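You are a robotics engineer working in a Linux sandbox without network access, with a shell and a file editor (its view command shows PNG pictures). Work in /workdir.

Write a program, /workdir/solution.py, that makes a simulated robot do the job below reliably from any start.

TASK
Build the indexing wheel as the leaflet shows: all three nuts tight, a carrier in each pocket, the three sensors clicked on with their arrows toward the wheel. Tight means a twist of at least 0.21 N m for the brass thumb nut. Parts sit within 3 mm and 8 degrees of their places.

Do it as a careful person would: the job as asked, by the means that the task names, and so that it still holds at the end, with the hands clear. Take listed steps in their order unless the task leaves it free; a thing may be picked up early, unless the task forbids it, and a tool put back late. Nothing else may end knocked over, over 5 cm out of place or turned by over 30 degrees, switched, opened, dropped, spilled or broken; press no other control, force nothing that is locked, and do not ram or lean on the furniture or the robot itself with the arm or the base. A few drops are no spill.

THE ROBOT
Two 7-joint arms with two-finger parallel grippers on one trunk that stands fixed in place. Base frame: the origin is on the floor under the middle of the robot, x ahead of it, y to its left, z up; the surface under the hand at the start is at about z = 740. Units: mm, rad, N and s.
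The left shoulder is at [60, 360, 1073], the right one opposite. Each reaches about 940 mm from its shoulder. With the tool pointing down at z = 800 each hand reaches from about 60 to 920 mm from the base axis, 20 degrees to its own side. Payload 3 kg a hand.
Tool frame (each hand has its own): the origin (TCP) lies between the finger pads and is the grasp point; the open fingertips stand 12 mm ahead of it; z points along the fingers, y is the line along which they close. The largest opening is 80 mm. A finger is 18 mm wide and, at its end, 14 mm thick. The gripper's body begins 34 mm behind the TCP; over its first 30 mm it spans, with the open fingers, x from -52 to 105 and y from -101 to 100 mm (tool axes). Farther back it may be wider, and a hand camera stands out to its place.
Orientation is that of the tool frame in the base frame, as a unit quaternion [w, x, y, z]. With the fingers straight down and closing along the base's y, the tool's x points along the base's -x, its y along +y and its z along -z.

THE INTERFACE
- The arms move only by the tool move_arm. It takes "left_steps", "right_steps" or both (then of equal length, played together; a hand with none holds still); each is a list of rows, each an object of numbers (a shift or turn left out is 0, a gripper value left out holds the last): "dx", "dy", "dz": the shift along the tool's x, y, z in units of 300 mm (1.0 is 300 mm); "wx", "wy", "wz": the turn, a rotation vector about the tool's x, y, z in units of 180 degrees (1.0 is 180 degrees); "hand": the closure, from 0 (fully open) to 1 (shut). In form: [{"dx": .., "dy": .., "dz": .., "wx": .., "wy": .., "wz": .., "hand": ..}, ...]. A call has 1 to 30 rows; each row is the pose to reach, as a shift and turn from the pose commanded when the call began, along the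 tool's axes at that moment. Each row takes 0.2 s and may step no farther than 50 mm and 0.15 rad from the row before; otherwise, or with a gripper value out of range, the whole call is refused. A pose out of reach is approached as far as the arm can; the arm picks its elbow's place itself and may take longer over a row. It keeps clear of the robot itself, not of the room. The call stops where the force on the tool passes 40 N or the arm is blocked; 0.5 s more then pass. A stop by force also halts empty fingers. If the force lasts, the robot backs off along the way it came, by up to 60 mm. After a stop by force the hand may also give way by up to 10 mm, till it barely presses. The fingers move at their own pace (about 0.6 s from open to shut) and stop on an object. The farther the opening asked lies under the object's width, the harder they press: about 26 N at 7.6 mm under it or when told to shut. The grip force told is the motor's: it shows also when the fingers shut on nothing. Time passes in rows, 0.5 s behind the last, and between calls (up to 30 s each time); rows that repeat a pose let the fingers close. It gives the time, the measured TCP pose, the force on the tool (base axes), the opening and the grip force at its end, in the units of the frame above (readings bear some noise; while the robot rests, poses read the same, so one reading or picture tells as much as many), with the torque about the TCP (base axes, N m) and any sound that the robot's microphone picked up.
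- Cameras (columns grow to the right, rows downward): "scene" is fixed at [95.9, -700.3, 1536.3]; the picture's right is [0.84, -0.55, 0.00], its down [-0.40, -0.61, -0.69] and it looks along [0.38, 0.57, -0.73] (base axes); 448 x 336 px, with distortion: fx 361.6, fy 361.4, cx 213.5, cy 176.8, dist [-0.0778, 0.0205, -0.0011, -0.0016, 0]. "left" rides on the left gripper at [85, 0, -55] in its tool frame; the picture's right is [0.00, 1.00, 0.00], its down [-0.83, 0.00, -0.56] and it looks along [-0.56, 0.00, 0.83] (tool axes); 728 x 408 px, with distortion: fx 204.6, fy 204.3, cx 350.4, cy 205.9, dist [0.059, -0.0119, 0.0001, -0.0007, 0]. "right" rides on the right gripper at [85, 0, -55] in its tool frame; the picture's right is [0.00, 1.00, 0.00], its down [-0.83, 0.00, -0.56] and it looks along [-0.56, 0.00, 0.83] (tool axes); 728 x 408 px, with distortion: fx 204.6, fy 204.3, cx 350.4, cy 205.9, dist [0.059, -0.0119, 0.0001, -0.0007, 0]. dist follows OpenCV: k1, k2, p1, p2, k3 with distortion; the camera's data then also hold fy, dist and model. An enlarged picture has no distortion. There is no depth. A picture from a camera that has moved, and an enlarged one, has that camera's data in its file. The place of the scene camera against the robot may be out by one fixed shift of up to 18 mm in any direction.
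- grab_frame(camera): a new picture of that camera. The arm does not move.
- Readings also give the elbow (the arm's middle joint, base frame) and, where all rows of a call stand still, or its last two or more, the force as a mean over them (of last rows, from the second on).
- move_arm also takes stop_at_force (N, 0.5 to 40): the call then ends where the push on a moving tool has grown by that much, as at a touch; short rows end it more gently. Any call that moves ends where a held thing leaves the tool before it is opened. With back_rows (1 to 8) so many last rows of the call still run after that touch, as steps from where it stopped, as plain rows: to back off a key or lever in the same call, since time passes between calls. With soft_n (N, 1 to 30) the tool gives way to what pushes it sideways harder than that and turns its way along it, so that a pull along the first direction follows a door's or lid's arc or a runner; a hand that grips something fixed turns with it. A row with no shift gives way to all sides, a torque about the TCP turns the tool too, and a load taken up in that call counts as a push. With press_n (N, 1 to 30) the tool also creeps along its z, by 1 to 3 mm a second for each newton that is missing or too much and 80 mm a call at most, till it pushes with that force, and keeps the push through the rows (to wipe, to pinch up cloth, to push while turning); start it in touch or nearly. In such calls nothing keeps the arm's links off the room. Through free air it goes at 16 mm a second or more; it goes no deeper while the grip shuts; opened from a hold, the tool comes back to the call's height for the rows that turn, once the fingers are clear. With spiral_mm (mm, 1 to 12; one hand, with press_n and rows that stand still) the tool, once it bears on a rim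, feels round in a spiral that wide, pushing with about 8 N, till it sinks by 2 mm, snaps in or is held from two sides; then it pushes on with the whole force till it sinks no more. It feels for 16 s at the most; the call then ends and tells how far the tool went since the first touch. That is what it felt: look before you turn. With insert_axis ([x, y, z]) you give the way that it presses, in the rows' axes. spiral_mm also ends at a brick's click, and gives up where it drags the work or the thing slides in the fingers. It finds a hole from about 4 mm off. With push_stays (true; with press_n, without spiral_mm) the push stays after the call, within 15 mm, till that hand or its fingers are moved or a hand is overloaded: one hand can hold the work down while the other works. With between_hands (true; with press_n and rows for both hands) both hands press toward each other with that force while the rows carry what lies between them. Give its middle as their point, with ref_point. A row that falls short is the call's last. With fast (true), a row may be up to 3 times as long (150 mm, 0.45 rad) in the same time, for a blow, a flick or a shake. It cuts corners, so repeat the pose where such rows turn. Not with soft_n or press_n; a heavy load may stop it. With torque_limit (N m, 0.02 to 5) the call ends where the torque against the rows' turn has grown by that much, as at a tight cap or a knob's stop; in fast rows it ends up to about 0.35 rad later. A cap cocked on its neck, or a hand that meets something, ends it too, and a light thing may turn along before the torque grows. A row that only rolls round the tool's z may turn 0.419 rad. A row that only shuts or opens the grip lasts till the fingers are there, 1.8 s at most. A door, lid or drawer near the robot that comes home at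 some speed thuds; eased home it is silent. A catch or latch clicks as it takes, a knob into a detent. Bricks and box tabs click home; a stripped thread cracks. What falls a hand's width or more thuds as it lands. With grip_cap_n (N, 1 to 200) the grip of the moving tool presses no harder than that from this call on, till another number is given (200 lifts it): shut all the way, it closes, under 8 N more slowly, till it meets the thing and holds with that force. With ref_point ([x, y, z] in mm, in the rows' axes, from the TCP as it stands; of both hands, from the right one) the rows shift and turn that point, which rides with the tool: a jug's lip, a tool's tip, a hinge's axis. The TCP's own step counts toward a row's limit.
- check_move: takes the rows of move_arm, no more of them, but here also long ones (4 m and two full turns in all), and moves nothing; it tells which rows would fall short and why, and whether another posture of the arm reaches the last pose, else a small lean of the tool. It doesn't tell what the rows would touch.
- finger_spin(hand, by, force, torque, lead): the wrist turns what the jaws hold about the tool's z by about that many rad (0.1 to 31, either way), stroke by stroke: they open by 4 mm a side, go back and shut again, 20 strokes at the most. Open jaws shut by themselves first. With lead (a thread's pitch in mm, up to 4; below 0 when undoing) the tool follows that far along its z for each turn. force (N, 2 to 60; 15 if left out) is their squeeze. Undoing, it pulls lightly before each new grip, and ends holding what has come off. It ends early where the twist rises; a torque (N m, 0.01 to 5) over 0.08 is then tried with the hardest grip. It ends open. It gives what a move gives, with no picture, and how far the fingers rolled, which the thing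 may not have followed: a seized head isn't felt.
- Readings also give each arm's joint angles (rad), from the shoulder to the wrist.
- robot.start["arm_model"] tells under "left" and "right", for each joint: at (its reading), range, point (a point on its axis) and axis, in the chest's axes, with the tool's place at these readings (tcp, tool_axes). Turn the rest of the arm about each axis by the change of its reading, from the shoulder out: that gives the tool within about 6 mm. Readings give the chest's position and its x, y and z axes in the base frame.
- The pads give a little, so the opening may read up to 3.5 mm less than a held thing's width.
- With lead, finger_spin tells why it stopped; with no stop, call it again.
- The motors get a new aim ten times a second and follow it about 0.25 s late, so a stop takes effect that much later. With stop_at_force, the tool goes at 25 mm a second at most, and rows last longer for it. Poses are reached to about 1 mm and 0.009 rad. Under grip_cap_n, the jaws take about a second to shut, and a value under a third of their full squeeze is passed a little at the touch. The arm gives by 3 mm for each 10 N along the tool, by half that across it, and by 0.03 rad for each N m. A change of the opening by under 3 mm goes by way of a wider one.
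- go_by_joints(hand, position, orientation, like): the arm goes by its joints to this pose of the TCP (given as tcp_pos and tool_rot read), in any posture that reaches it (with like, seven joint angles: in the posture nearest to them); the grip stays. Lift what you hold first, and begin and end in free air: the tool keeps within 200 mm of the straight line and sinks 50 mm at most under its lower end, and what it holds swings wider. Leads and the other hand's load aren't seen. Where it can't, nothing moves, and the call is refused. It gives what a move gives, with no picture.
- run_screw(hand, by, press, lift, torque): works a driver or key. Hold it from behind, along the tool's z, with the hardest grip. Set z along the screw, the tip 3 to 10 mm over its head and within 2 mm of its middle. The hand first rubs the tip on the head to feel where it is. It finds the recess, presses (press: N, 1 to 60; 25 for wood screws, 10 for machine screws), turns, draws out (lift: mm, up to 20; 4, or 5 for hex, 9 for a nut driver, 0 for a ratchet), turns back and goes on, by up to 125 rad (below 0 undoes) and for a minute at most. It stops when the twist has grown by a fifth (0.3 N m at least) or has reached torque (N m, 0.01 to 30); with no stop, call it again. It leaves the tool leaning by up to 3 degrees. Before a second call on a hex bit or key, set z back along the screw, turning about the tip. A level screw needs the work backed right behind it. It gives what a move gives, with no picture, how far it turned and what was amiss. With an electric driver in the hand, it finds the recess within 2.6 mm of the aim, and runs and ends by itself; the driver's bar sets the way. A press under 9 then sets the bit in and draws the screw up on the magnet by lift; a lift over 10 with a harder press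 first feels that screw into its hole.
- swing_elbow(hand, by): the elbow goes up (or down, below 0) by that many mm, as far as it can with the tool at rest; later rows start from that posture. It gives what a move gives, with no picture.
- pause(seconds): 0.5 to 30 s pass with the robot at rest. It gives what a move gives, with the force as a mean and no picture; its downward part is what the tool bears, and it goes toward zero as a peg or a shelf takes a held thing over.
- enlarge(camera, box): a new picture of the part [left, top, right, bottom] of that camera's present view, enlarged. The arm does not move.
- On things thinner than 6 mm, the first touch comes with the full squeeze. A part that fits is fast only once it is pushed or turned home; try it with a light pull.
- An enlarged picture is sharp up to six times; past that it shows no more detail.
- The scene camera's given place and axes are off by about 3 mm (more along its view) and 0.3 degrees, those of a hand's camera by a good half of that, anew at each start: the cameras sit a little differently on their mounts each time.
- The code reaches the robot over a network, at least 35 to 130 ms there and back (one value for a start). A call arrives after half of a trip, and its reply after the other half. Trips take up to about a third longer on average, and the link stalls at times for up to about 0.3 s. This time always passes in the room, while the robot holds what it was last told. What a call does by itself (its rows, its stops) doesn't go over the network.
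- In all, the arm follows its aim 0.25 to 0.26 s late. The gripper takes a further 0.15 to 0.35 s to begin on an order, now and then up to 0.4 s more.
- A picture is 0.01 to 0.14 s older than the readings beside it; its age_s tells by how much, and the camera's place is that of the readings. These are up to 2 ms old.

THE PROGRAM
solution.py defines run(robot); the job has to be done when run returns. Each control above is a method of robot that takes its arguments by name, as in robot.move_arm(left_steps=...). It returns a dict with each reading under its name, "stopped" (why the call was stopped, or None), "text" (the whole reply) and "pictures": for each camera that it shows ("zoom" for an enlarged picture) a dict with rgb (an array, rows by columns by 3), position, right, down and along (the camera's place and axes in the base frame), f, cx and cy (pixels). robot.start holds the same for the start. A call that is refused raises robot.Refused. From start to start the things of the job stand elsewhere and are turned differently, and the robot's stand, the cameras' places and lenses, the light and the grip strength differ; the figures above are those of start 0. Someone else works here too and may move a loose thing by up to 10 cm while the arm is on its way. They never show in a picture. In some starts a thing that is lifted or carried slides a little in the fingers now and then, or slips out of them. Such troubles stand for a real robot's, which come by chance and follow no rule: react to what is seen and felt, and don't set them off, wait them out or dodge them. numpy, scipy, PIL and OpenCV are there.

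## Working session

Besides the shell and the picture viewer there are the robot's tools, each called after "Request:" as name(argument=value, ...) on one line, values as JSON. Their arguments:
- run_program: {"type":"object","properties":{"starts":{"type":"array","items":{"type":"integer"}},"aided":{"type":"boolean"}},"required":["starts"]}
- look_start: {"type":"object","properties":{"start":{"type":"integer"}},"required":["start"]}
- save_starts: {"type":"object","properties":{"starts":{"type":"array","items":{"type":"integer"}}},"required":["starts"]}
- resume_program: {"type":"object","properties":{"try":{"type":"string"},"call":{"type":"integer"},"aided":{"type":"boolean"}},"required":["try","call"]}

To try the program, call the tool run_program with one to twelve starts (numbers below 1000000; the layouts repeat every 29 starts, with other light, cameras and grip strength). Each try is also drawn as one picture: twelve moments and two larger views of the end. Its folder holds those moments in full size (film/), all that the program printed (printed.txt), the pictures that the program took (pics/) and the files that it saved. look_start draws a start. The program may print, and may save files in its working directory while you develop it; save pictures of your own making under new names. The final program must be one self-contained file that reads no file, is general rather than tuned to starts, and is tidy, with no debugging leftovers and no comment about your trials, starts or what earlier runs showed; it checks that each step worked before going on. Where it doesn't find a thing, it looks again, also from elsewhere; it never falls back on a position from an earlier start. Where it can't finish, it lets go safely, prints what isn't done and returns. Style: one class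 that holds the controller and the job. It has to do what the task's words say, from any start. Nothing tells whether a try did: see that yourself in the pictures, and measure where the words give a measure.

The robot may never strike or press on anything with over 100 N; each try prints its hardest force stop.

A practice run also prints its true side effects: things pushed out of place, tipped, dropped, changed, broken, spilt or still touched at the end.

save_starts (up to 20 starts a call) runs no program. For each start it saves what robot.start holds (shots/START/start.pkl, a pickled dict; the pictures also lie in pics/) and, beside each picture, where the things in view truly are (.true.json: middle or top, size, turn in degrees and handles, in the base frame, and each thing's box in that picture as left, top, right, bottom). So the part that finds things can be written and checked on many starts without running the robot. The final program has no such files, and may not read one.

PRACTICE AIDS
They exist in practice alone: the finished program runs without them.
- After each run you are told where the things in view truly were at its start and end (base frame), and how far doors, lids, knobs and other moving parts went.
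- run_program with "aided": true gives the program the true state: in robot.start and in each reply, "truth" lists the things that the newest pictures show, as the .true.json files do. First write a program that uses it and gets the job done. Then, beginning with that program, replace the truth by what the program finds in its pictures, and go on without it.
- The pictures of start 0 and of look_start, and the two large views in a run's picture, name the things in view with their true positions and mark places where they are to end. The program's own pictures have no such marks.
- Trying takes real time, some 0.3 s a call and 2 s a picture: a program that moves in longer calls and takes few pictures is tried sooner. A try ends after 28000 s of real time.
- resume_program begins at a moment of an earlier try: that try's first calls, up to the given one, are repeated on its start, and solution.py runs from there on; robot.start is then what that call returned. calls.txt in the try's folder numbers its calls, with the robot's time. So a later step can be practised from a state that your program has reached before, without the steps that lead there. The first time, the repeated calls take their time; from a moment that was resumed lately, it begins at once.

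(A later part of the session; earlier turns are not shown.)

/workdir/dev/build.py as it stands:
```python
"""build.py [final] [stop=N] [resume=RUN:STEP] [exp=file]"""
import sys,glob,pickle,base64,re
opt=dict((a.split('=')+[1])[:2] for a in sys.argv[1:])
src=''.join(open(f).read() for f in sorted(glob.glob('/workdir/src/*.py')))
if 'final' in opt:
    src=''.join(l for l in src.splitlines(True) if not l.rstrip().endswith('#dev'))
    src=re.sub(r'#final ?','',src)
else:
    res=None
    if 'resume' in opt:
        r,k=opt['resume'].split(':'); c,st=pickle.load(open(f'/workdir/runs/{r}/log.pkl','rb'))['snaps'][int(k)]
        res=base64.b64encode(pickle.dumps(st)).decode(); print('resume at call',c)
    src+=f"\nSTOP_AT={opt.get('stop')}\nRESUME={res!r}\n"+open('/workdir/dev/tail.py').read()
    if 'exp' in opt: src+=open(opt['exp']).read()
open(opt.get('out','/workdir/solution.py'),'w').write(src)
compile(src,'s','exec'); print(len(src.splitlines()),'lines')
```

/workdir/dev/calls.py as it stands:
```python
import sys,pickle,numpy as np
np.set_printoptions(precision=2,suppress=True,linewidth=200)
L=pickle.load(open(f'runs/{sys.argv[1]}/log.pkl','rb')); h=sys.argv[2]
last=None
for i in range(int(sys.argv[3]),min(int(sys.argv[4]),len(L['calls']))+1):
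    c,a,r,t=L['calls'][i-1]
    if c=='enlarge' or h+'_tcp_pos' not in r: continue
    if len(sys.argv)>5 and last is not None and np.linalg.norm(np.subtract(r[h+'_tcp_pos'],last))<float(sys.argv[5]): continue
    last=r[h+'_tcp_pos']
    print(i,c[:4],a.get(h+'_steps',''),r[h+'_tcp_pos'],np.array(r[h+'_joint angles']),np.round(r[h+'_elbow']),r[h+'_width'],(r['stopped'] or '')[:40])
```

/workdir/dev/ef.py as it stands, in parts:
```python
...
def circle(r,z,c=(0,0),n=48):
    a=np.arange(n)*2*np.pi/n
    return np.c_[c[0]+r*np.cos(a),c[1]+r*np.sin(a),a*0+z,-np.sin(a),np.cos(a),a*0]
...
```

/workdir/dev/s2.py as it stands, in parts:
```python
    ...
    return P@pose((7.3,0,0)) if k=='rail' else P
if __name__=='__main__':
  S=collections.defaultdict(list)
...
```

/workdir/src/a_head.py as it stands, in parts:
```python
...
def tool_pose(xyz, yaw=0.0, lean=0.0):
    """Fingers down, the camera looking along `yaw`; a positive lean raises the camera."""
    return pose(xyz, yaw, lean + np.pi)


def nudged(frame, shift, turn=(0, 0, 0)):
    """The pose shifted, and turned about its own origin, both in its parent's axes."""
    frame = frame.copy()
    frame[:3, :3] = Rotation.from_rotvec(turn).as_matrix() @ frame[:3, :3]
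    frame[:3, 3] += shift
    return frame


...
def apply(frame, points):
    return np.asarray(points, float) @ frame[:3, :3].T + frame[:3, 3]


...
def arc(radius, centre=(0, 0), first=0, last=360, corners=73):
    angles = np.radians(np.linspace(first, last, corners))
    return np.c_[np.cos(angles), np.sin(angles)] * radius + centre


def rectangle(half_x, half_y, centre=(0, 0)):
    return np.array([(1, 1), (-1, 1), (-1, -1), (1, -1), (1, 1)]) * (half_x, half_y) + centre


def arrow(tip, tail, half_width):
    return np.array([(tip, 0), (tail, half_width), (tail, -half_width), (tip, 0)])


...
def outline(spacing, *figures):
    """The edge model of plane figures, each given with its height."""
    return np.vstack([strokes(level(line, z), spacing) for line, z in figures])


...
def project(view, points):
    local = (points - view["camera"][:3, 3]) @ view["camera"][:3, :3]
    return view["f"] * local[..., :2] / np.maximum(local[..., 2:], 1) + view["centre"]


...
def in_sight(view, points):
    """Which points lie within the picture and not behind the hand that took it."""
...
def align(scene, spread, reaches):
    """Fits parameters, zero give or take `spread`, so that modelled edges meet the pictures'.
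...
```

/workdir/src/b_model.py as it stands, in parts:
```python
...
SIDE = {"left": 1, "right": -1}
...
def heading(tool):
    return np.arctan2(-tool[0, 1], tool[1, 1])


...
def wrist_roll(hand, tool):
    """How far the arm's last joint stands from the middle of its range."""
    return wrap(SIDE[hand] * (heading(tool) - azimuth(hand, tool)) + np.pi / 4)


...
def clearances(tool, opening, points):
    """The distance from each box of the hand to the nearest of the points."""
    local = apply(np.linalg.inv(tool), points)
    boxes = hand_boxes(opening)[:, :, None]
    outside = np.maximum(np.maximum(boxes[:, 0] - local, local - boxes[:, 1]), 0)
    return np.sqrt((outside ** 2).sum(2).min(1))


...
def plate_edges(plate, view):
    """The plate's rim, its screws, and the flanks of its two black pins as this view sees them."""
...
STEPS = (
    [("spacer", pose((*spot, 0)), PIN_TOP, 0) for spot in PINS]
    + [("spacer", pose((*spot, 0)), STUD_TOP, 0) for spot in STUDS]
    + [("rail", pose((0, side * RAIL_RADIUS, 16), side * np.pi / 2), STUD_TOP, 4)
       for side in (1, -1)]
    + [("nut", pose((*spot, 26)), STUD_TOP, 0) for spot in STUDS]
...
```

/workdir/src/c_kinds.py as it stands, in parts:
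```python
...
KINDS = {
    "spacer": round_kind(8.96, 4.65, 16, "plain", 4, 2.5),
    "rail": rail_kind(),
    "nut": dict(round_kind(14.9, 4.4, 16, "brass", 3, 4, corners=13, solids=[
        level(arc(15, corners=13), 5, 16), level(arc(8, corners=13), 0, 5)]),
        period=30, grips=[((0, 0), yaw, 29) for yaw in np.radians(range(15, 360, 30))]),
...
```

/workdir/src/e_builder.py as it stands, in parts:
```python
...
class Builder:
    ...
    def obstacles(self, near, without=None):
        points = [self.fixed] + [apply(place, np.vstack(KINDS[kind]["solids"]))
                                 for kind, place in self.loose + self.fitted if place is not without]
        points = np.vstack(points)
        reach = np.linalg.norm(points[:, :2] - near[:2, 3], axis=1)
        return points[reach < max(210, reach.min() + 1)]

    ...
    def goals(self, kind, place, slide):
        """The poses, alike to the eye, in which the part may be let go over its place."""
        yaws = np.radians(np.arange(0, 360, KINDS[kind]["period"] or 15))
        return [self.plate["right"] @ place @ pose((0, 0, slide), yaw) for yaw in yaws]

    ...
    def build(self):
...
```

```bash
cd /workdir; cat > dev/n.sh <<'E'
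#!/bin/bash
# n.sh run pattern
grep -E "$2" runs/$1/notes.txt | sed -E 's/stopped in row ([0-9]+) \((left|right) hand\):/@\1/g; s/the force on the tool changed by as much as was asked; the commanded pose now lies on the row.s line, as far along as the tool got/TOUCH/g; s/; the commanded pose is now the measured one//g; s/ t[0-9]+ / /; s/\[.stopped.*$//; s/ +/ /g' | cut -c1-${3:-190}
E
chmod +x dev/n.sh; dev/n.sh 012_start0 " #(8|9|10|11|12|13|14|16|17|19) (grip|hold|lower|inspect|spin|press|pull|[A-Z]|tuck|pick)"
```

```text
c234 v53 #8 pick ring right [290.27 -58.97] [0.89 0.31] 1.00
c237 v53 #8 grip 32.60 33.80 [ 0.14 -0.53 0.8 ]
c240 v54 #8 hold [ 0.61 0.11 -0.22] [-0.85 -1.23 0. ] 0.98
c243 v54 #8 lower [-0.2 0.08 -0.79] [-0.7, -0.2, -0.6] None
c245 v55 #8 hold [ 0.29 0.02 -0.16] [-1.56 4.45 0. ] 0.82
c249 v56 #8 inspect [-0.31 0.12] 0.00 0.84
c254 v57 #9 pick wheel left [525.59 417.13] [ 1.09 -0.57] 0.87
c257 v57 #9 grip 31.10 32 [0.22 0.84 0.9 ]
c260 v58 #9 hold [ 0.48 0.36 -0.76] [-0.46 2.4 -1.44] 0.93
c263 v58 #9 lower [-0.25 0.04 -1.12] [-0.2, -0.4, -1.0] None
c265 v59 #9 hold [ 0.01 0.01 -0.02] [-0.4 -1.32 -0.41] 0.80
c269 v60 #9 inspect [-0.56 -0.27] 0.00 0.84
c272 v61 #10 pick wheel left [520.86 226.31] [ 0.55 -0.35] 0.93
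c275 v61 #10 grip 30.80 32 [-0.61 -0.06 0.7 ]
c278 v62 #10 hold [ 0.35 0.32 -0.62] [-0.33 0.11 -1.04] 0.93
c281 v62 #10 lower [-0.1 0.12 0.23] [-0.7, -0.3, 0.2] @10 TOUCH
c283 v63 #10 hold [ 0.08 0. -0.02] [ 0.46 4.81 -4.02] 0.90
c287 v64 #10 inspect [-0.39 0. ] 0.01 0.94
c290 v65 #11 pick collar left [397.27 365.38] [ 1.28 -0.36] 0.97
c293 v65 #11 grip 25.50 27.90 [ 0.55 -1.02 -0.1 ]
c296 v66 #11 hold [ 0.76 0.31 -0.93] [ 6.34 14.92 0. ] 1.00
c299 v66 #11 lower [-0.34 -0.57 0.32] [0.9, -0.1, 0.6] @5 TOUCH
c301 v67 #11 hold [ 0.05 0.01 -0.04] [ 0.3 0.01 -0. ] 0.85
c305 v68 #11 inspect [ 0.05 -0.14] 0.00 0.83
c310 v69 #12 pick nut right [251.23 205. ] [0. 0.83] 0.79
c313 v69 #12 grip 28.40 29 [ 0.37 -0.43 0.2 ]
c316 v70 #12 hold [0.21 0.06 0.09] [ 1.74 -4.08 62.73] 0.85
c318 v70 #12 lower [-0.83 0.45 7.41] [-2.3, 2.0, 0.3] @7 TOUCH
c319 v70 #12 spin 7.41 [-0.63 -0.25 4.01] None fingers rolled: 17.977 | strokes: 7 
c321 v70 #12 spin 3.83 [-0.63 -0.05 0.11] None fingers rolled: 16.406 | strokes: 6 
c323 v70 #12 spin 0.57 [-1.03 0.15 -0.59] the twist at the wrist rose to the torque asked for fingers rolled: 4.73 | strokes: 4 
c326 v71 #12 inspect [-1.24 -0.02] -0.10 0.85
c329 v72 #13 pick carrier right [ 456.38 -284.68] [0.64 0.03] 0.73
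c332 v72 #13 grip 31.60 31.80 [-0.02 0.65 -0.2 ]
c335 v73 #13 hold [-0.05 0.07 0.21] [ 3.41 4.1 -0. ] 0.76
c338 v73 #13 lower [ 0.11 0.35 -0.22] [0.0, -0.1, 2.4] None
c340 v74 #13 hold [ 0.21 -0. -0.03] [ 0.42 3.72 -0. ] 0.76
c344 v75 #13 inspect [-0.7 -0.26] -0.00 0.65
c347 v76 #14 pick carrier right [ 509.86 -437.45] [0.51 0.21] 0.78
c350 v76 #14 grip 31.60 31.80 [ 0.03 0.44 -0.4 ]
c351 v76 #14 REMARK @12 the held thing left the tool heard: thud | @12 the held thing left the tool
c351 v76 #14 LOST @12 the held thing left the tool [ 473.2 -126.6 919.7]
c359 v79 #14 pick carrier right [ 491.26 -298.04] [ 0.1 -0.21] 0.79
c362 v79 #14 grip 31.80 31.80 [0.04 0.85 0.3 ]
c365 v80 #14 hold [-0.21 0.03 -0.06] [ 1.89 5.78 -0. ] 0.74
c368 v80 #14 lower [-0.36 0.46 2.15] [0.3, 0.0, 0.2] @7 TOUCH
c369 v80 #14 SPIRAL [-1.56 2.56 0.55] [-1.8, -1.9, 8.5] the right tool went since the first touch: [-1.4, 1.6, -1.6]
c371 v81 #14 hold [0.48 0.24 0.7 ] [-5.81 13.13 0. ] 0.74
c375 v82 #14 inspect [-1.29 2.05] 0.00 0.70
c396 v87 #16 pick carrier right [ 339.01 -413.85] [ 0.47 -0.11] 0.81
c399 v87 #16 grip 32.00 31.80 [-0.08 -0.24 -0.21]
c403 v87 #16 lower [ 0.87 -0.07 0.3 ] [-0.5, -0.2, 0.0] @1 TOUCH
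c410 v89 #16 pick carrier right [ 449.71 -284.62] [ 0.29 -0.05] 0.71
c413 v89 #16 grip 31.60 31.80 [-0.01 0.48 0.6 ]
c416 v90 #16 hold [-0.33 0.2 1.48] [1.38 6.58 0. ] 0.79
c419 v90 #16 lower [-0.37 -0.35 2.81] [-0.6, -0.1, -0.6] @7 TOUCH
c420 v90 #16 SPIRAL [-1.47 -0.75 -2.39] [0.1, -0.4, 5.6] the right tool went since the first touch: [-1.1, -1.1, -4.9]
c422 v91 #16 hold [ 1.18 -0.05 -0.13] [ 1.82 76.76 -0. ] 0.34
c426 v92 #16 inspect [-1.72 -0.87] -0.00 0.76
c429 v93 #17 pick sensor right [ 663.97 -303.55] [0.37 0.9 ] 1.00
c432 v93 #17 grip 17.40 17.80 [-0.34 -0.34 0.3 ]
c436 v94 #17 hold [ 0.19 0.18 -0.5 ] [-1.22 -0.13 0.57] 0.93
c439 v94 #17 lower [-0.91 -0.27 0.09] [-2.2, 0.6, -1.8] @2 TOUCH
c440 v94 #17 press [-0.91 -0.17 0.09] [-11.5, -6.9, 14.0] 
c441 v94 #17 pull [-0.91 -0.27 0.09] [-4.6, -1.6, 0.0] @5 TOUCH
c442 v94 #17 press [-0.91 -0.17 0.09] [-10.6, -7.1, 17.4] 
c444 v95 #17 hold [ 0.07 0.02 -0.14] [ 0.52 0.24 -4.89] 0.96
c448 v96 #17 inspect [-1.01 -0.01] 0.00 0.94
c487 v102 #19 REMARK None left hand out of reach, approached as far as the arm can: row 20 (row 20: the arm would meet the other arm; short by 11.0 mm and 0.035 rad)
c489 v103 #19 pick scanner left [ 254.48 -378.17] [ 0.47 -0.64] 0.90
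c492 v103 #19 grip 39.40 39.80 [-0.25 -0.39 0.4 ]
c496 v104 #19 hold [-0.39 0.26 -0.72] [-1.61 4.34 3.84] 0.86
c499 v104 #19 lower [ 0.06 -0.02 0.14] [0.6, 0.3, -0.5] @1 TOUCH
c500 v104 #19 press [ 0.06 -0.02 0.14] [-4.5, 1.7, 12.5] 
c501 v104 #19 pull [ 0.06 -0.02 0.14] [-0.7, 1.5, 1.0] @3 TOUCH
c502 v104 #19 press [ 0.06 -0.12 0.14] [-4.3, 4.4, 13.7] 
c504 v105 #19 hold [ 0.53 -0.03 -0.18] [ 3.5 8.99 -0.41] 1.00
c508 v106 #19 inspect [0.05 0. ] -0.00 0.84
```

```bash
cd /workdir; cat > dev/lg.py <<'E'
import sys,pickle,glob,os; sys.path.insert(0,'/workdir')
exec(''.join(open(f).read() for f in sorted(glob.glob('/workdir/src/*.py'))))
np.set_printoptions(precision=2,suppress=True,linewidth=200)
def load(run): 
    L=pickle.load(open(f'/workdir/runs/{run}/log.pkl','rb')); L['files']=sorted(glob.glob(f'/workdir/runs/{run}/pics/*_zoom.png')); return L
def view(L,i):
    v=dict(L['views'][i]); rgb=cv2.imread(L['files'][i])[:,:,::-1] if 'jpg' not in v else cv2.imdecode(v['jpg'],1)
    v['rgb']=rgb; v['log']=cv2.GaussianBlur(np.log(rgb+np.float32(25)),(0,0),.7); return v
def draw(v,edges=None,label=''):
    im=v['rgb'][:,:,::-1].copy()
    if edges is not None:
        for p,s in zip(project(v,edges[:,0]),in_sight(v,edges[:,0])): cv2.circle(im,tuple(np.rint(p*8).astype(int).tolist()),10,(0,255,0) if s else (0,0,255),-1,cv2.LINE_AA,3)
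    cv2.putText(im,label,(3,24),0,.9,(0,255,255),2); return im
def tile(ims,cols,sc,out='/workdir/v/a.png'):
    ims=[cv2.resize(i,(int(728*sc),int(409*sc)),interpolation=cv2.INTER_AREA) for i in ims]
    ims+=[ims[0]*0]*(-len(ims)%cols)
    cv2.imwrite(out,np.vstack([np.hstack(ims[i:i+cols]) for i in range(0,len(ims),cols)]))
if __name__=='__main__':
    ims=[]
    for a in sys.argv[3:]:
        if 'start' in a: L=load(a); r=a
        else: ims.append(draw(view(L,int(a)),label=r[9:]+':'+a))
    tile(ims,int(sys.argv[1]),float(sys.argv[2]))
E
python3 - <<'E'
import sys; sys.path.insert(0,'/workdir/dev')
from lg import *
import collections
for s in (0,1,2,3,4,5,7,12,26):
    L=load(f'012_start{s}'); print(s,len(L['files']),len(L['views']),[(i+1,c[0][:4],c[2].get('heard')) for i,c in enumerate(L['calls']) if 'heard' in c[3]])
E
dev/n.sh 012_start3 " #(7|8|9) (grip|hold|lower|inspect|spin|[A-Z]|tuck|pick|above)"; echo; dev/n.sh 012_start2 " #(8|9|11) (grip|hold|lower|inspect|spin|[A-Z]|tuck|pick|relay)"; echo; dev/n.sh 012_start4 " #(8|9) (hold|lower|inspect|spin|[A-Z]|relay)"; echo; dev/n.sh 012_start5 " #(12) (grip|hold|lower|inspect|spin|[A-Z]|relay)"; echo;  dev/n.sh 012_start26 " #7 (plan|tuck|pick|[A-Z]|relay)" 230 | head -6; dev/n.sh 012_start7 "REMARK" 260
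```

```text
0 107 107 [(351, 'move', 'thud'), (439, 'move', 'snap'), (475, 'move', 'snap'), (499, 'move', 'snap')]
1 102 102 [(421, 'move', 'snap'), (441, 'move', 'snap'), (465, 'move', 'snap')]
2 75 75 []
3 100 100 [(416, 'move', 'snap'), (465, 'move', 'thud')]
4 129 129 []
5 112 112 [(447, 'move', 'snap'), (467, 'move', 'snap'), (488, 'move', 'snap')]
7 100 100 [(407, 'move', 'snap'), (428, 'move', 'snap'), (449, 'move', 'snap')]
12 73 73 []
26 60 60 []
c216 v50 #7 pick nut left [510.88 376.5 ] [0.93 0.04] 0.87
c219 v50 #7 grip 29.10 29 [0.29 0.46 0.2 ]
c222 v51 #7 hold [ 0.85 0.25 -0.8 ] [-10.7 7.98 -29.68] 0.94
c223 v51 #7 above [ 0.17 -0.5 0.06]
c224 v51 #7 lower [ 0.17 -0.9 8.76] [-0.1, 0.0, -0.8] @7 TOUCH
c225 v51 #7 spin 8.76 [-0.23 -0.3 6.06] None fingers rolled: 19.024 | strokes: 7 
c227 v51 #7 spin 4.98 [-0.23 -0.5 3.36] None fingers rolled: 15.708 | strokes: 6 
c229 v51 #7 spin 1.85 [-0.33 -0.6 2.46] the twist at the wrist rose to the torque asked for fingers rolled: 3.875 | strokes: 4 
c232 v52 #7 inspect [-0.11 -2. ] -0.16 0.82
c235 v53 #8 pick ring left [334.26 13. ] [-0.82 -0.12] 1.00
c238 v53 #8 grip 30.90 33.80 [0.96 0.63 1.3 ]
c241 v54 #8 hold [ 0.63 0.21 -0.54] [ 1.66 0.95 -0. ] 0.96
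c242 v54 #8 above [-1.43 -0.05 -0.78]
c244 v54 #8 lower [ 0.47 -0.25 22.12] [0.0, -0.6, 0.4] @7 TOUCH
c245 v54 #8 SPIRAL [-2.13 -2.15 -3.78] [-1.7, -0.7, 0.5] the left tool went since the first touch: [-2.6, -1.9, -25.8] | @2 it sank and bears again, or is held from two sides
c247 v55 #8 hold [ 0.07 0.02 -0.04] [ 0.24 1.28 -0. ] 0.77
c251 v56 #8 inspect [-0.63 0.8 ] 0.00 0.30
c254 v57 #9 pick wheel left [376.16 383.79] [ 0.5 -0.25] 0.99
c257 v57 #9 grip 30.80 32 [-0.26 -0.95 0.8 ]
c260 v58 #9 hold [-0.01 0.11 -0.2 ] [4.43 1.65 1.08] 0.95
c261 v58 #9 above [ 0.59 1.28 -0.43]
c262 v58 #9 lower [ 0.39 1.28 51.57] [0.2, -0.2, 0.1] @5 TOUCH
c263 v58 #9 SPIRAL [ 0.49 0.18 27.87] [1.0, -0.3, 0.4] the left tool went since the first touch: [0.1, -1.1, -23.5] | @2 it sank and bears again, or is held from two sides
c265 v59 #9 hold [-0.15 -0. -0.04] [ 2.43 -11.5 0.79] 0.90
c269 v60 #9 inspect [-0.83 0.01] -0.02 0.14

c223 v52 #8 relay ring left 3.56 [420. 324.97] 0.15
c228 v53 #8 pick ring left [333.96 397.88] [0.21 0.4 ] 1.00
c231 v53 #8 grip 30.70 33.80 [-0.58 1.13 -0.41]
c235 v53 #8 lower [-0.37 0.45 -0.3 ] [0.8, -0.4, 2.2] None
c242 v55 #8 pick ring left [419.39 325.04] [0.16 0.41] 1.00
c245 v55 #8 grip 32.80 33.80 [0.14 0.25 0.2 ]
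c248 v56 #8 hold [ 0.27 0.12 -0.64] [-0.1 6.03 0. ] 0.98
c251 v56 #8 lower [-0.26 -0.24 -0.66] [0.0, 0.3, 0.5] None
c253 v57 #8 hold [ 0.02 -0.01 -0. ] [0.59 0.82 0. ] 0.83
c257 v58 #8 inspect [-0.49 -0.96] -0.00 0.78
c259 v58 #9 tuck [266.8, 361.3, 1323.2] [0.023, 0.436, -0.063, 2.218, 0.061, 0.487, -0.817] [ 0.21 0.44 -0.26 2.21 -0.13 0.49 -0.69]
c261 v59 #9 pick wheel left [609.13 382.58] [0.32 0.14] 0.99
c264 v59 #9 grip 31.10 32 [ 0.25 -0.02 0.2 ]
c267 v60 #9 hold [-0.47 0.08 1.92] [ 1.34 -2.62 65.95] 0.60
c270 v60 #9 lower [ 0.09 -0.38 22.59] [0.5, 0.1, -1.0] @8 TOUCH
c271 v60 #9 SPIRAL [ 0.29 -0.58 0.49] [-0.4, 0.8, 0.9] the left tool went since the first touch: [0.1, -0.1, -21.7] | @2 it sank and bears again, or is held from two sides
c273 v61 #9 hold [ 0.37 0.05 -0. ] [-0.03 26.67 59.23] 0.81
c277 v62 #9 inspect [ 0.11 -0.05] 0.01 0.43
c296 v66 #11 relay collar left 3.73 [420. 339.97] 0.00
c299 v66 #11 tuck [212.6, 367.4, 1362.5] [0.161, 0.232, -0.368, 2.644, 0.302, 0.286, 1.077] [ 0.28 0.22 -0.53 2.65 0.11 0.27 1.22]
c301 v67 #11 pick collar left [462.8 470.94] [-0.24 0.47] 0.98
c304 v67 #11 grip 26.80 27.90 [0.74 0.19 0.6 ]
c308 v67 #11 lower [ 1.22 -1.02 -0.1 ] [0.4, -0.8, 0.2] @5 TOUCH
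c312 v68 #11 relay collar left 2.89 [420. 339.97] 0.00
c315 v69 #11 pick collar left [421.03 338.93] [ 0.33 -0.01] 0.98
c318 v69 #11 grip 26.00 27.90 [0.25 1.28 0.5 ]
c321 v69 #11 lower [-0.24 0.55 0.29] [0.5, 0.9, -0.1] @6 TOUCH
c325 v70 #11 relay collar left 2.88 [420. 339.97] 0.00
c328 v71 #11 pick collar left [419.6 340.44] [0.18 0.2 ] 0.98
c331 v71 #11 grip 26.00 27.90 [ 0.21 -0.65 0.7 ]
c334 v71 #11 lower [-0.53 -0.84 0. ] [0.6, 0.3, 0.0] @6 TOUCH
c338 v72 #11 relay collar left 2.88 [420. 339.97] 0.00
c341 v73 #11 pick collar left [419.14 338.74] [0.59 0.04] 0.98
c344 v73 #11 grip 25.60 27.90 [ 0.27 -0.58 1. ]
c348 v73 #11 lower [ 0.4 0.08 -0.2 ] [0.3, 0.3, -0.2] @1 TOUCH
c352 v74 #11 CRASH Traceback (most recent call last):

c240 v54 #8 hold [ 0.02 0.07 -0.29] [-1.98 2.11 0. ] 0.96
c243 v54 #8 lower [ 0.03 0.44 -0.7 ] [-3.8, 2.2, 0.8] None
c245 v55 #8 hold [ 0.1 0. -0.05] [-1.56 1.8 0. ] 0.78
c249 v56 #8 inspect [-1.17 0.23] 0.00 0.78
c258 v58 #9 hold [-0.25 -0.07 0.31] [-0.87 2.76 2.42] 0.86
c261 v58 #9 lower [-0.79 -0.11 0.72] [-1.3, 0.0, 1.3] None
c263 v59 #9 hold [-0.16 0.14 -0.09] [ -1.17 -13.12 -2.43] 0.79
c267 v60 #9 inspect [-0.4 -0.03] 0.02 0.42

c351 v81 #12 grip 28.10 29 [-0.85 0.18 2.3 ]
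c354 v82 #12 hold [0.72 0.1 0.13] [ 0.11 -0.07 -56.44] 0.91
c356 v82 #12 lower [-1.44 0.01 14.63] [1.8, -0.3, -0.4] @5 TOUCH
c357 v82 #12 spin 14.63 [-1.54 0.81 11.53] the grip shut on nothing fingers rolled: 3.316 | strokes: 2 
c360 v83 #12 inspect [-0.79 -0.6 ] -0.05 0.24

c215 v51 #7 plan nut left 17.05 1.53 -1.31
c219 v51 #7 tuck [130.8, 390.6, 1390.3] [-0.59, -0.014, 0.175, 2.991, 0.017, 0.241, 1.093] [-0.19 -0.01 -0.23 2.99 0.02 0.24 1.09]
c221 v52 #7 pick nut left [328.2 480.38] [1.18 1.52] 0.85
c223 v52 #7 REMARK @5 the arm was blocked the left forearm leant on something, up to 11 N | stops so far: 1 | @5 the arm was blocked
c226 v53 #7 plan nut left 15.25 1.56 -1.31
c228 v53 #7 tuck [132.6, 392.0, 1389.8] [-0.641, -0.016, 0.222, 2.985, 0.026, 0.251, 1.114] [-0.24 -0.01 -0.18 2.98 0.03 0.25 1.11]
c246 v56 #9 REMARK @13 the arm was blocked the left forearm leant on something, up to 55 N | hardest press of base, trunk or arm so far: 48 N | stops so far: 1 | @13 the arm was blocked
```

```bash
cd /workdir
python3 dev/calls.py 012_start7 left 225 252 20; python3 dev/calls.py 012_start26 left 213 226 1;  python3 dev/calls.py 012_start2 left 215 304 40 | cut -c1-110; python3 dev/lg.py 3 0.6 012_start2 58 60 61 62 012_start4 56 60 012_start0 81 91 106
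```

```text
225 move 3 [451.8, 86.6, 885.1] [-0.28  0.19  0.86  2.47 -0.26  0.56 -2.01] [ 187.  331. 1370.] 43.3 
228 move 13 [369.4, 166.1, 809.5] [-0.28  0.18  0.72  2.79 -0.53  0.24 -0.63] [ 189.  341. 1372.] 46.5 
231 move 3 [369.1, 165.0, 767.7] [-0.03  0.34  0.39  2.72 -0.88  0.17 -0.35] [ 238.  333. 1346.] 46.5 
234 move 9 [498.4, 18.1, 879.2] [-0.12  0.44  0.78  2.18 -0.49  0.7  -0.57] [ 253.  322. 1336.] 31.4 
238 move 7 [500.1, 20.2, 858.9] [-0.09  0.48  0.74  2.19 -0.53  0.65 -0.54] [ 263.  323. 1324.] 31.4 
239 move 12 [499.6, 19.2, 819.9] [-0.03  0.57  0.66  2.17 -0.61  0.59 -0.5 ] [ 287.  315. 1306.] 32.1 
243 move 4 [500.1, 19.2, 885.5] [-0.13  0.42  0.78  2.18 -0.46  0.7  -0.59] [ 248.  324. 1339.] 40.9 
246 move 13 [569.6, 424.1, 843.9] [-0.5   0.32  0.36  2.35 -0.23  0.5  -0.53] [ 225.  418. 1349.] 44.0 stopped in row 13 (left hand): the arm w
250 move 4 [566.6, 423.2, 775.4] [-0.22  0.47  0.08  2.33 -0.11  0.34 -0.61] [ 275.  399. 1318.] 44.0 
213 move  [620.2, 349.6, 1219.9] [-0.19 -0.01  0.21  1.69  0.    1.45  0.02] [ 143.  357. 1391.] 31.6 
218 move 20 [328.2, 479.4, 811.8] [-0.59 -0.01  0.17  2.99  0.02  0.24  1.09] [ 131.  391. 1390.] 41.6 
222 move 2 [329.3, 481.8, 775.1] [-0.48  0.18  0.    2.98 -0.19 -0.02  1.31] [ 182.  425. 1369.] 41.6 
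223 move 5 [329.6, 482.5, 762.4] [-0.42  0.25 -0.06  2.97 -0.18 -0.08  1.31] [ 203.  428. 1357.] 41.6 stopped in row 5 (left hand): the arm wa
224 move 21 [328.7, 360.1, 959.4] [-0.1  -0.54  0.11  2.86  0.06  1.11 -0.05] [ -29.  340. 1386.] 80.1 
215 move  [620.2, 350.2, 1220.0] [-0.15 -0.01  0.17  1.69 -0.    1.45  0.02] [ 141.  356. 1388.] 43.6 
226 move 13 [333.2, 397.1, 809.8] [-0.21 -0.03  0.07  2.98 -0.26  0.37 -0.42] [ 134.  371. 1388.] 45.3 
230 move 4 [333.6, 399.4, 754.8] [-0.12  0.26 -0.14  2.92 -0.7   0.1  -0.08] [ 218.  387. 1359.] 45.3 
232 move 10 [419.0, 325.6, 767.0] [-0.1   0.29  0.13  2.71 -0.51  0.29 -0.26] [ 230.  364. 1354.] 30.7 
237 move 11 [419.4, 327.5, 959.3] [-0.22 -0.23  0.3   2.59  0.1   1.08  0.  ] [  68.  338. 1398.] 79.9 
240 move 11 [419.1, 325.3, 808.0] [-0.08  0.12  0.15  2.83 -0.08  0.2  -0.9 ] [ 179.  356. 1377.] 46.0 
244 move 4 [419.7, 325.7, 754.2] [ 0.04  0.34  0.01  2.78 -0.2   0.02 -0.8 ] [ 240.  354. 1340.] 46.0 
246 move 11 [452.1, 19.6, 879.9] [ 0.23  0.26  0.48  2.33 -0.21  0.59 -0.71] [ 199.  287. 1358.] 32.8 
251 move 12 [449.7, 19.7, 819.5] [ 0.28  0.4   0.4   2.32 -0.33  0.47 -0.63] [ 236.  273. 1334.] 32.8 
255 move 4 [449.0, 18.7, 885.0] [ 0.21  0.24  0.49  2.34 -0.18  0.6  -0.72] [ 193.  293. 1361.] 41.7 
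258 move 13 [608.5, 384.8, 816.6] [-0.19  0.44  0.14  2.21 -0.13  0.49 -0.69] [ 271.  390. 1323.] 43.9 
262 move 3 [608.5, 382.4, 774.9] [ 0.02  0.54 -0.05  2.19  0.07  0.41 -0.82] [ 293.  359. 1301.] 43.9 
265 move 14 [450.3, 20.0, 885.9] [ 0.41  0.22  0.3   2.34 -0.12  0.6  -0.77] [ 183.  278. 1367.] 30.8 
270 move 13 [450.1, 19.8, 845.3] [ 0.44  0.32  0.26  2.33 -0.17  0.51 -0.65] [ 209.  264. 1350.] 30.8 stopped 
276 paus  [451.2, 20.2, 885.7] [ 0.41  0.22  0.29  2.33 -0.1   0.61 -0.68] [ 182.  280. 1366.] 40.0 
278 move 8 [573.5, 226.2, 818.5] [ 0.16  0.4   0.09  2.29 -0.08  0.46 -0.8 ] [ 256.  316. 1331.] 44.0 
281 move 3 [573.6, 226.6, 773.3] [ 0.17  0.51  0.07  2.25 -0.1   0.38 -0.78] [ 285.  312. 1307.] 44.0 
284 move 10 [450.6, 20.5, 887.5] [ 0.4   0.22  0.31  2.33 -0.11  0.6  -0.52] [ 182.  281. 1365.] 31.0 
289 move 10 [450.5, 19.4, 837.3] [ 0.43  0.34  0.27  2.34 -0.2   0.48 -0.46] [ 214.  264. 1344.] 31.0 stopped 
294 move 3 [447.2, 20.0, 884.5] [ 0.38  0.22  0.33  2.35 -0.13  0.59 -0.55] [ 184.  281. 1366.] 39.9 
297 move 22 [462.5, 345.9, 884.1] [ 0.06 -0.06 -0.02  2.72  0.01  0.48  1.23] [ 124.  356. 1393.] 39.9 
298 move 7 [465.6, 472.4, 810.8] [-0.12  0.22 -0.13  2.65  0.11  0.27  1.22] [ 205.  389. 1365.] 39.9 
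302 move 3 [462.7, 471.7, 765.7] [ 0.04  0.38 -0.21  2.61  0.46  0.18  0.96] [ 256.  372. 1338.] 39.9 
```

View /workdir/v/a.png

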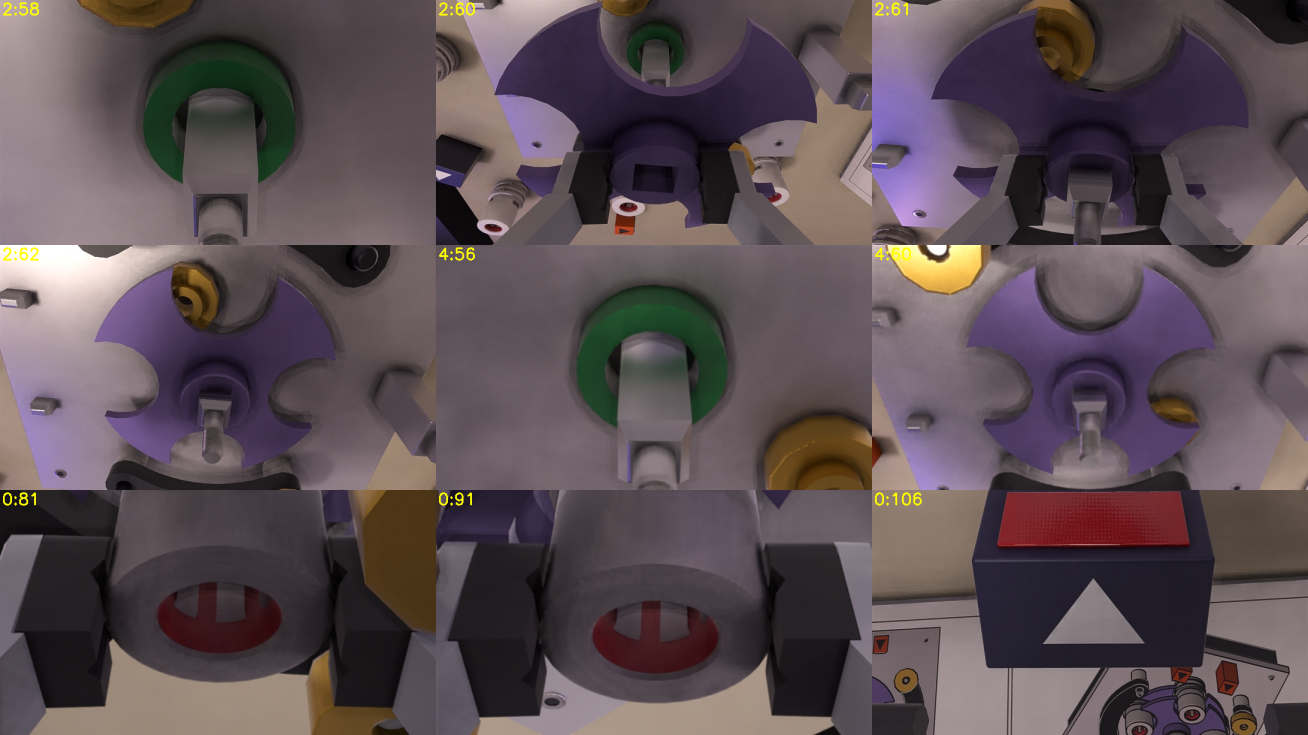

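```bash
cd /workdir; for s in 0 1 2 3 4 5 7 12 26; do echo -n "$s: "; dev/n.sh 012_start$s " #(6|7|12) lower" | sed -E 's/.*lower (\[[^]]*\]).*/\1/' | tr '\n' ' '; echo; done; dev/n.sh 012_start4 " #15 (grip|pick|[A-Z])" | head -4; python3 - <<'E'
import sys; sys.path.insert(0,'/workdir/dev')
from lg import *
import collections
H=collections.defaultdict(list)
for s in (0,1,2,3,4,5,7,10,12,20,21,26):
    L=load(f'012_start{s}'); N=L['notes']
    for i,n in enumerate(N):
        if ' hold ' in n and ' grip ' in N[i-1]:
            x=np.array(re.findall(r'-?\d+\.\d*',n.split('hold')[1]),float); k=N[i-2].split()[5]; H[k].append(x)
            if abs(x[:3]).max()>1.3 or abs(x[3:5]).max()>25 or x[6]<.7: print(s,k,n)
        if ' pick ' in n and (float(n.split()[-1])<.65): print(s,n)
for k,v in H.items(): print(k,len(v),np.mean(v,0),np.std(v,0))
Builder.note=lambda *a,**k:None
for s in (10,20,21):
    L=load(f'012_start{s}'); b=Builder.__new__(Builder); vars(b).update(L['snaps'][5][1])
    part=[p for k,p in b.loose if k=='rail'][0]; goal=b.goals('rail',STEPS[5][1],4)[0]
    for _,yaw,w in KINDS['rail']['grips']:
        g=tool_pose((0,0,15),yaw)
        print(s,clearances(part@g,w+12,b.obstacles(part,part)).round(),clearances(goal@g,w+5,b.obstacles(goal,part)).round(),[(round(wrist_roll(h,part@g),1),round(wrist_roll(h,goal@g),1)) for h in SIDE])
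E
```

```text
0: [ 0.15 -0.3 8.29] [ 0.59 -0.23 8.36] [-0.83 0.45 7.41] 
1: [-0.7 -0.66 8.4 ] [-0.36 0.06 8.46] [-0.03 0.08 14.77] 
2: [ 0.28 -0.4 7.66] [ 1.39 -0.18 14.46] 
3: [-0.57 -0.43 8.57] [ 0.17 -0.9 8.76] [ 0.21 0.86 33.54] 
4: [ 0.61 0.93 14.63] [-0.58 -0.29 7.8 ] [-0.08 -0.37 -0. ] [ 0.47 -0.28 14.73] 
5: [0.06 0.2 7.6 ] [ 1.85 -2.16 14.32] [-1.44 0.01 14.63] 
7: [0.06 0.14 7.81] [0.06 0.18 8.11] [-0.7 -0.95 7.28] 
12: [-0.32 0.72 8.09] [-0.33 -0.26 7.74] 
26: [0.06 0.06 7.72] 
c379 v82 #15 pick carrier right [ 634.48 -330.42] [-0.1 -0.25] 0.83
c382 v82 #15 grip 31.80 31.80 [-0.98 0.27 1.7 ]
c383 v82 #15 REMARK @7 the held thing left the tool @7 the held thing left the tool
c383 v82 #15 LOST @7 the held thing left the tool [ 598.6 -272.6 919.5]
0 carrier c416 v90 t1091 #16 hold [-0.33  0.2   1.48] [1.38 6.58 0.  ] 0.79
0 sensor c472 v100 t1187 #18 hold [ 1.02  0.21 -0.07] [ -2.09  37.83 -12.05] 0.83
1 c406 v88 t1112 #17 pick sensor left [ 247.71 -132.79] [ 1.56 -0.07] 0.00
1 sensor c418 v91 t1128 #17 hold [1.36 0.4  0.13] [ -1.25  28.53 -13.56] 0.85
1 sensor c438 v95 t1157 #18 hold [1.02 0.4  0.29] [ -0.69  33.67 -10.53] 0.84
2 nut c217 v51 t501 #7 hold [-0.18 -0.08  1.35] [ 7.19  1.82 82.46] 0.90
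2 wheel c267 v60 t595 #9 hold [-0.47  0.08  1.92] [ 1.34 -2.62 65.95] 0.60
4 rail c181 v44 t254 #5 hold [-0.16 -0.21  2.17] [ -2.15 -20.48  22.39] 0.54
5 nut c211 v50 t318 #6 hold [-0.38 -0.13 -0.6 ] [  3.42 -26.84  55.39] 0.78
5 sensor c443 v101 t852 #17 hold [1.07 0.06 0.15] [-0.83 34.29 -6.06] 0.76
5 sensor c464 v105 t881 #18 hold [ 1.72 -0.01 -0.21] [  6.06  36.12 -20.96] 0.86
7 sensor c425 v93 t1145 #18 hold [ 1.3  -0.35 -0.12] [ 5.55 29.09 13.16] 0.80
26 c96 v27 t154 #1 pick spacer right [ 330.54 -233.73] [0. 0.] 0.00
spacer 48 [ 0.08  0.12 -0.14 -0.18  1.9   0.    0.98] [0.33 0.1  0.34 2.96 3.47 0.   0.02]
rail 21 [-0.15  0.05  0.2  -1.85 -1.01 -1.8   0.94] [0.25 0.51 0.55 4.39 5.19 9.65 0.09]
nut 23 [ 0.22  0.12 -0.12  2.    0.17 13.97  0.9 ] [ 0.48  0.14  0.61  6.14  8.47 36.41  0.06]
ring 8 [ 0.4   0.13 -0.33  0.31  1.37  0.    0.97] [0.23 0.07 0.32 1.36 2.26 0.   0.01]
wheel 16 [-0.13  0.12  0.03  0.18  1.14  3.68  0.91] [ 0.33  0.12  0.61  3.37  2.   16.46  0.08]
collar 6 [ 0.22  0.14 -0.27  3.15  4.82  0.    0.99] [0.44 0.1  0.45 7.05 5.2  0.   0.02]
carrier 23 [-0.41  0.08  0.5   0.86  1.87  0.    0.8 ] [0.34 0.16 0.41 3.06 3.18 0.   0.03]
sensor 10 [ 0.82  0.11 -0.13  2.01 18.49 -4.    0.88] [ 0.57  0.21  0.25  3.28 18.5   9.8   0.08]
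scanner 5 [ 0.21  0.27 -0.61 -3.1   9.03  2.69  0.89] [0.4  0.08 0.3  4.11 6.56 8.78 0.04]
10 [20. 29. 14. 24.  0.  0. 25. 61. 73. 29. 88.] [ 23.  29.  44.  32.   2.  32.  49.  54.  69.  76. 131.] [(np.float64(-3.1), np.float64(-1.6)), (np.float64(-0.5), np.float64(-1.8))]
10 [29. 20. 24. 14.  0.  0. 54. 22. 43. 29. 88.] [ 29.  23.  32.  44.   2.  32.  44.  59.  74.  76. 131.] [(np.float64(0.0), np.float64(1.5)), (np.float64(2.6), np.float64(1.4))]
20 [ 9. 58.  0. 63.  0.  0. 25. 49. 56. 42. 96.] [ 23.  29.  44.  32.   2.  32.  49.  54.  69.  76. 131.] [(np.float64(1.7), np.float64(-1.6)), (np.float64(1.2), np.float64(-1.8))]
20 [58.  9. 63.  0.  0.  0. 29. 31. 52. 42. 96.] [ 29.  23.  32.  44.   2.  32.  44.  59.  74.  76. 131.] [(np.float64(-1.4), np.float64(1.5)), (np.float64(-1.9), np.float64(1.3))]
21 [ 27.  71.  16.  74.   0.  22.  26.  83.  76.  46. 109.] [ 23.  29.  44.  32.   2.  32.  49.  54.  69.  76. 131.] [(np.float64(0.7), np.float64(-1.6)), (np.float64(2.7), np.float64(-1.8))]
21 [ 71.  27.  74.  16.   0.  22.  54.  36.  53.  46. 109.] [ 29.  23.  32.  44.   2.  32.  44.  59.  74.  76. 131.] [(np.float64(-2.5), np.float64(1.5)), (np.float64(-0.4), np.float64(1.4))]
```

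```bash
cd /workdir; cat > dev/h1.py <<'E'
from lg import *
ims=[]
for s,i in ((0,90),(0,100),(1,91),(4,44),(0,104),(0,89)):
    L=load(f'012_start{s}'); v=view(L,i)
    k=[k for k in L['keep'] if k[1]==i]
    if k:
        kind,hold=k[0][2]; ims.append(draw(v,apply(v['tool']@hold,KINDS[kind]['edges']),f'{s}:{i}'))
    else: ims.append(draw(v))
tile(ims,2,.8)
E
cd dev; python3 h1.py
```

```text
(no output)
```

View /workdir/v/a.png

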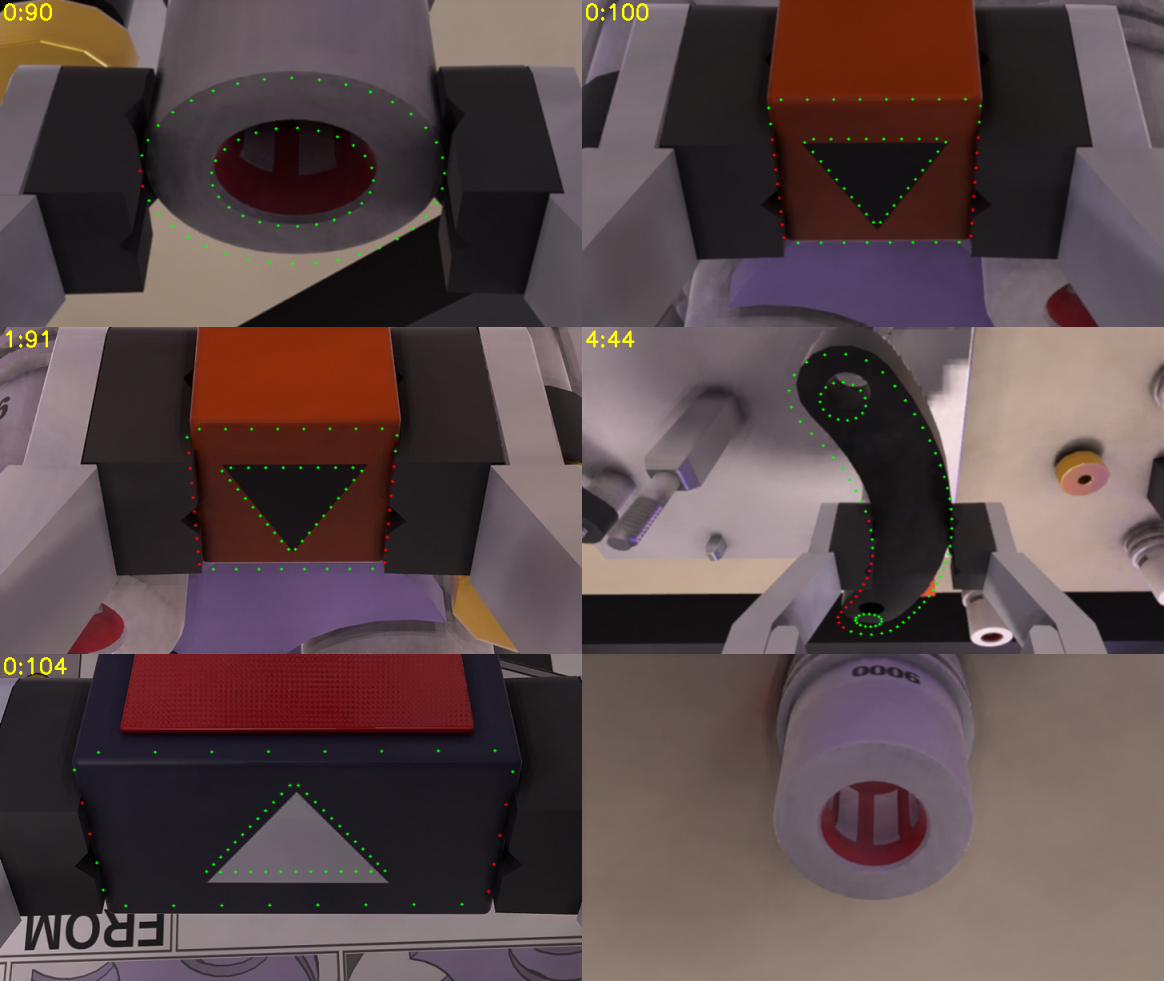

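```bash
cd /workdir/dev; cat > h2.py <<'E'
from lg import *
import collections
D=collections.defaultdict(list)
for s in (0,1,3,5,7):
    L=load(f'012_start{s}')
    for tag,i,(kind,P) in L['keep']:
        if kind in('sensor','scanner','carrier','nut') and s!=3 and (kind in('sensor','scanner') or len(D[kind])<14):
            v=view(L,i); del v['rgb']; D[kind].append((v,v['tool']@P if tag=='hold' else P,tag))
def sens(hx,hy,a):
    return lambda p: np.vstack([outline(hy/4,(rectangle(hx,hy),31.8))*[1+p[0]/hx,1+p[1]/hy,1], outline(1.5,(arrow(*a),32.1))*[1+p[2]/7,1+p[3]/a[2],1]+[p[4],0,p[5]]])
def rnd(R,r,h,c):
    return lambda p: np.vstack([outline(R/6,(arc(R,corners=c),h))*[1+p[0]/R,1+p[0]/R,1], outline(r/4,(arc(r),h))*[1+p[1]/r,1+p[1]/r,1]+[0,0,p[5]]])
for kind,f in dict(sensor=sens(10.9,8.9,(7.6,-5.9,6.3)),scanner=sens(12.9,19.9,(9,-6,9)),carrier=rnd(15.9,8.5,46,73),nut=rnd(14.9,4.4,16,13)).items():
    V=D[kind][:16]
    def scene(x):
        e=f(x[:6]); return [(v,apply(nudged(P,(*x[6+3*j:8+3*j],0),(0,0,x[8+3*j])),e)) for j,(v,P,_) in enumerate(V)]
    x,q=align(scene,[.5]*6+[1,1,.1 if kind=='nut' else .01]*len(V),(20,16,12,8,6,4,3,3))
    print(kind,len(V),x[:6],q)
E
python3 h2.py; cat > c1.py <<'E'
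from lg import *
for s in (0,1,2,3,4,5,7,12):
    L=load(f'012_start{s}'); st=L['snaps'][0][1]
    for h,idx in (('right',range(1,7)),('left',range(12,18))):
        V=[view(L,i) for i in idx]; P=st['plate'][h].copy(); z0=P[2,3]; P[2,3]=785.7; M0=st['mount'][h]
        def fitted(x): return nudged(P,(x[0],x[1],0),(0,0,x[2])),nudged(M0,x[3:6],x[6:])
        def scene(x):
            pl,m=fitted(x); vs=[dict(v,camera=v['tool']@m) for v in V]; return [(v,plate_edges(pl,v)) for v in vs]
        x,q=align(scene,[5,5,.03,3,3,3,.006,.006,.006],(3,2,2)); P1,M1=fitted(x)
        R=[[],[]]; last=-9
        for tag,i,(kind,hold) in L['keep']:
            if tag=='hold' and i!=last+1 and L['views'][i]['hand']==h and kind in('spacer','ring','collar','wheel','rail'):
                v=view(L,i)
                for r,m in zip(R,(M0,M1)):
                    v['camera']=v['tool']@m; sc=v['f']/100
                    r.append(align(lambda x:[(v,apply(v['tool']@nudged(hold,x[:3],x[3:]),KINDS[kind]['edges']))],(1,.3,1,.003,.005,.01),np.geomspace(2*sc,1.5+sc/6,6))[0][:3])
            if tag=='hold': last=i
        print(s,h,round(z0,2),P1[:2,3],round(heading(P1)*1000,1),len(R[0]),np.median(R[0],0),np.median(R[1],0))
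E
python3 c1.py 2>/dev/null
```

```text
sensor 16 [-0.28 -0.03  0.07  0.03  0.62  0.07] 0.9691075514874142
scanner 12 [-0.23  0.04  0.09  0.15  0.06  0.1 ] 0.9344978165938864
carrier 14 [-0.03  0.1   0.    0.    0.   -0.36] 0.7399770904925544
nut 14 [ 0.1  -0.04  0.    0.    0.    0.03] 0.8748495788206979
0 right 786.11 [450.13  19.91] -0.1 5 [-0.03  0.1  -0.16] [-0.12  0.15  0.18]
0 left 786.28 [450.02  20.03] 2.6 5 [ 0.35  0.33 -0.64] [ 0.26  0.32 -0.16]
1 right 785.16 [449.91  19.96] 1.4 4 [-0.44  0.23  0.29] [-0.37  0.17 -0.2 ]
1 left 785.33 [450.24  19.83] -0.5 6 [-0.16  0.16  0.24] [-0.12  0.18 -0.07]
2 right 785.1 [450.1   19.96] -3.0 3 [-0.23 -0.01  0.59] [-0.14 -0.08  0.06]
2 left 785.59 [450.11  19.99] -0.7 6 [-0.32  0.1   0.01] [-0.31  0.1  -0.07]
3 right 785.55 [499.97  20.06] -0.3 3 [-0.28  0.18 -0.18] [-0.22  0.16 -0.3 ]
3 left 785.73 [500.07  20.01] 1.4 7 [ 0.31  0.21 -0.42] [ 0.3   0.21 -0.4 ]
4 right 785.62 [499.96  20.05] -1.8 3 [ 0.34  0.27 -0.18] [ 0.33  0.26 -0.25]
4 left 785.38 [500.31  19.78] 2.9 7 [-0.01  0.02  0.31] [0.01 0.01 0.02]
5 right 785.69 [499.9   19.81] 0.8 4 [ 0.1  -0.09 -0.  ] [ 0.12 -0.09 -0.01]
5 left 785.64 [500.09  19.85] -2.9 6 [-0.24  0.02 -0.04] [-0.24  0.01 -0.1 ]
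7 right 785.55 [500.17  19.93] -2.1 4 [-0.11  0.01  0.06] [-0.1   0.01 -0.07]
7 left 785.52 [500.02  19.99] 1.5 6 [-0.03  0.11  0.12] [-0.04  0.12 -0.03]
12 right 785.29 [600.09  19.88] 0.7 0 nan nan
12 left 785.96 [600.23  19.67] -1.5 9 [ 0.2   0.24 -0.37] [ 0.17  0.24 -0.17]
```

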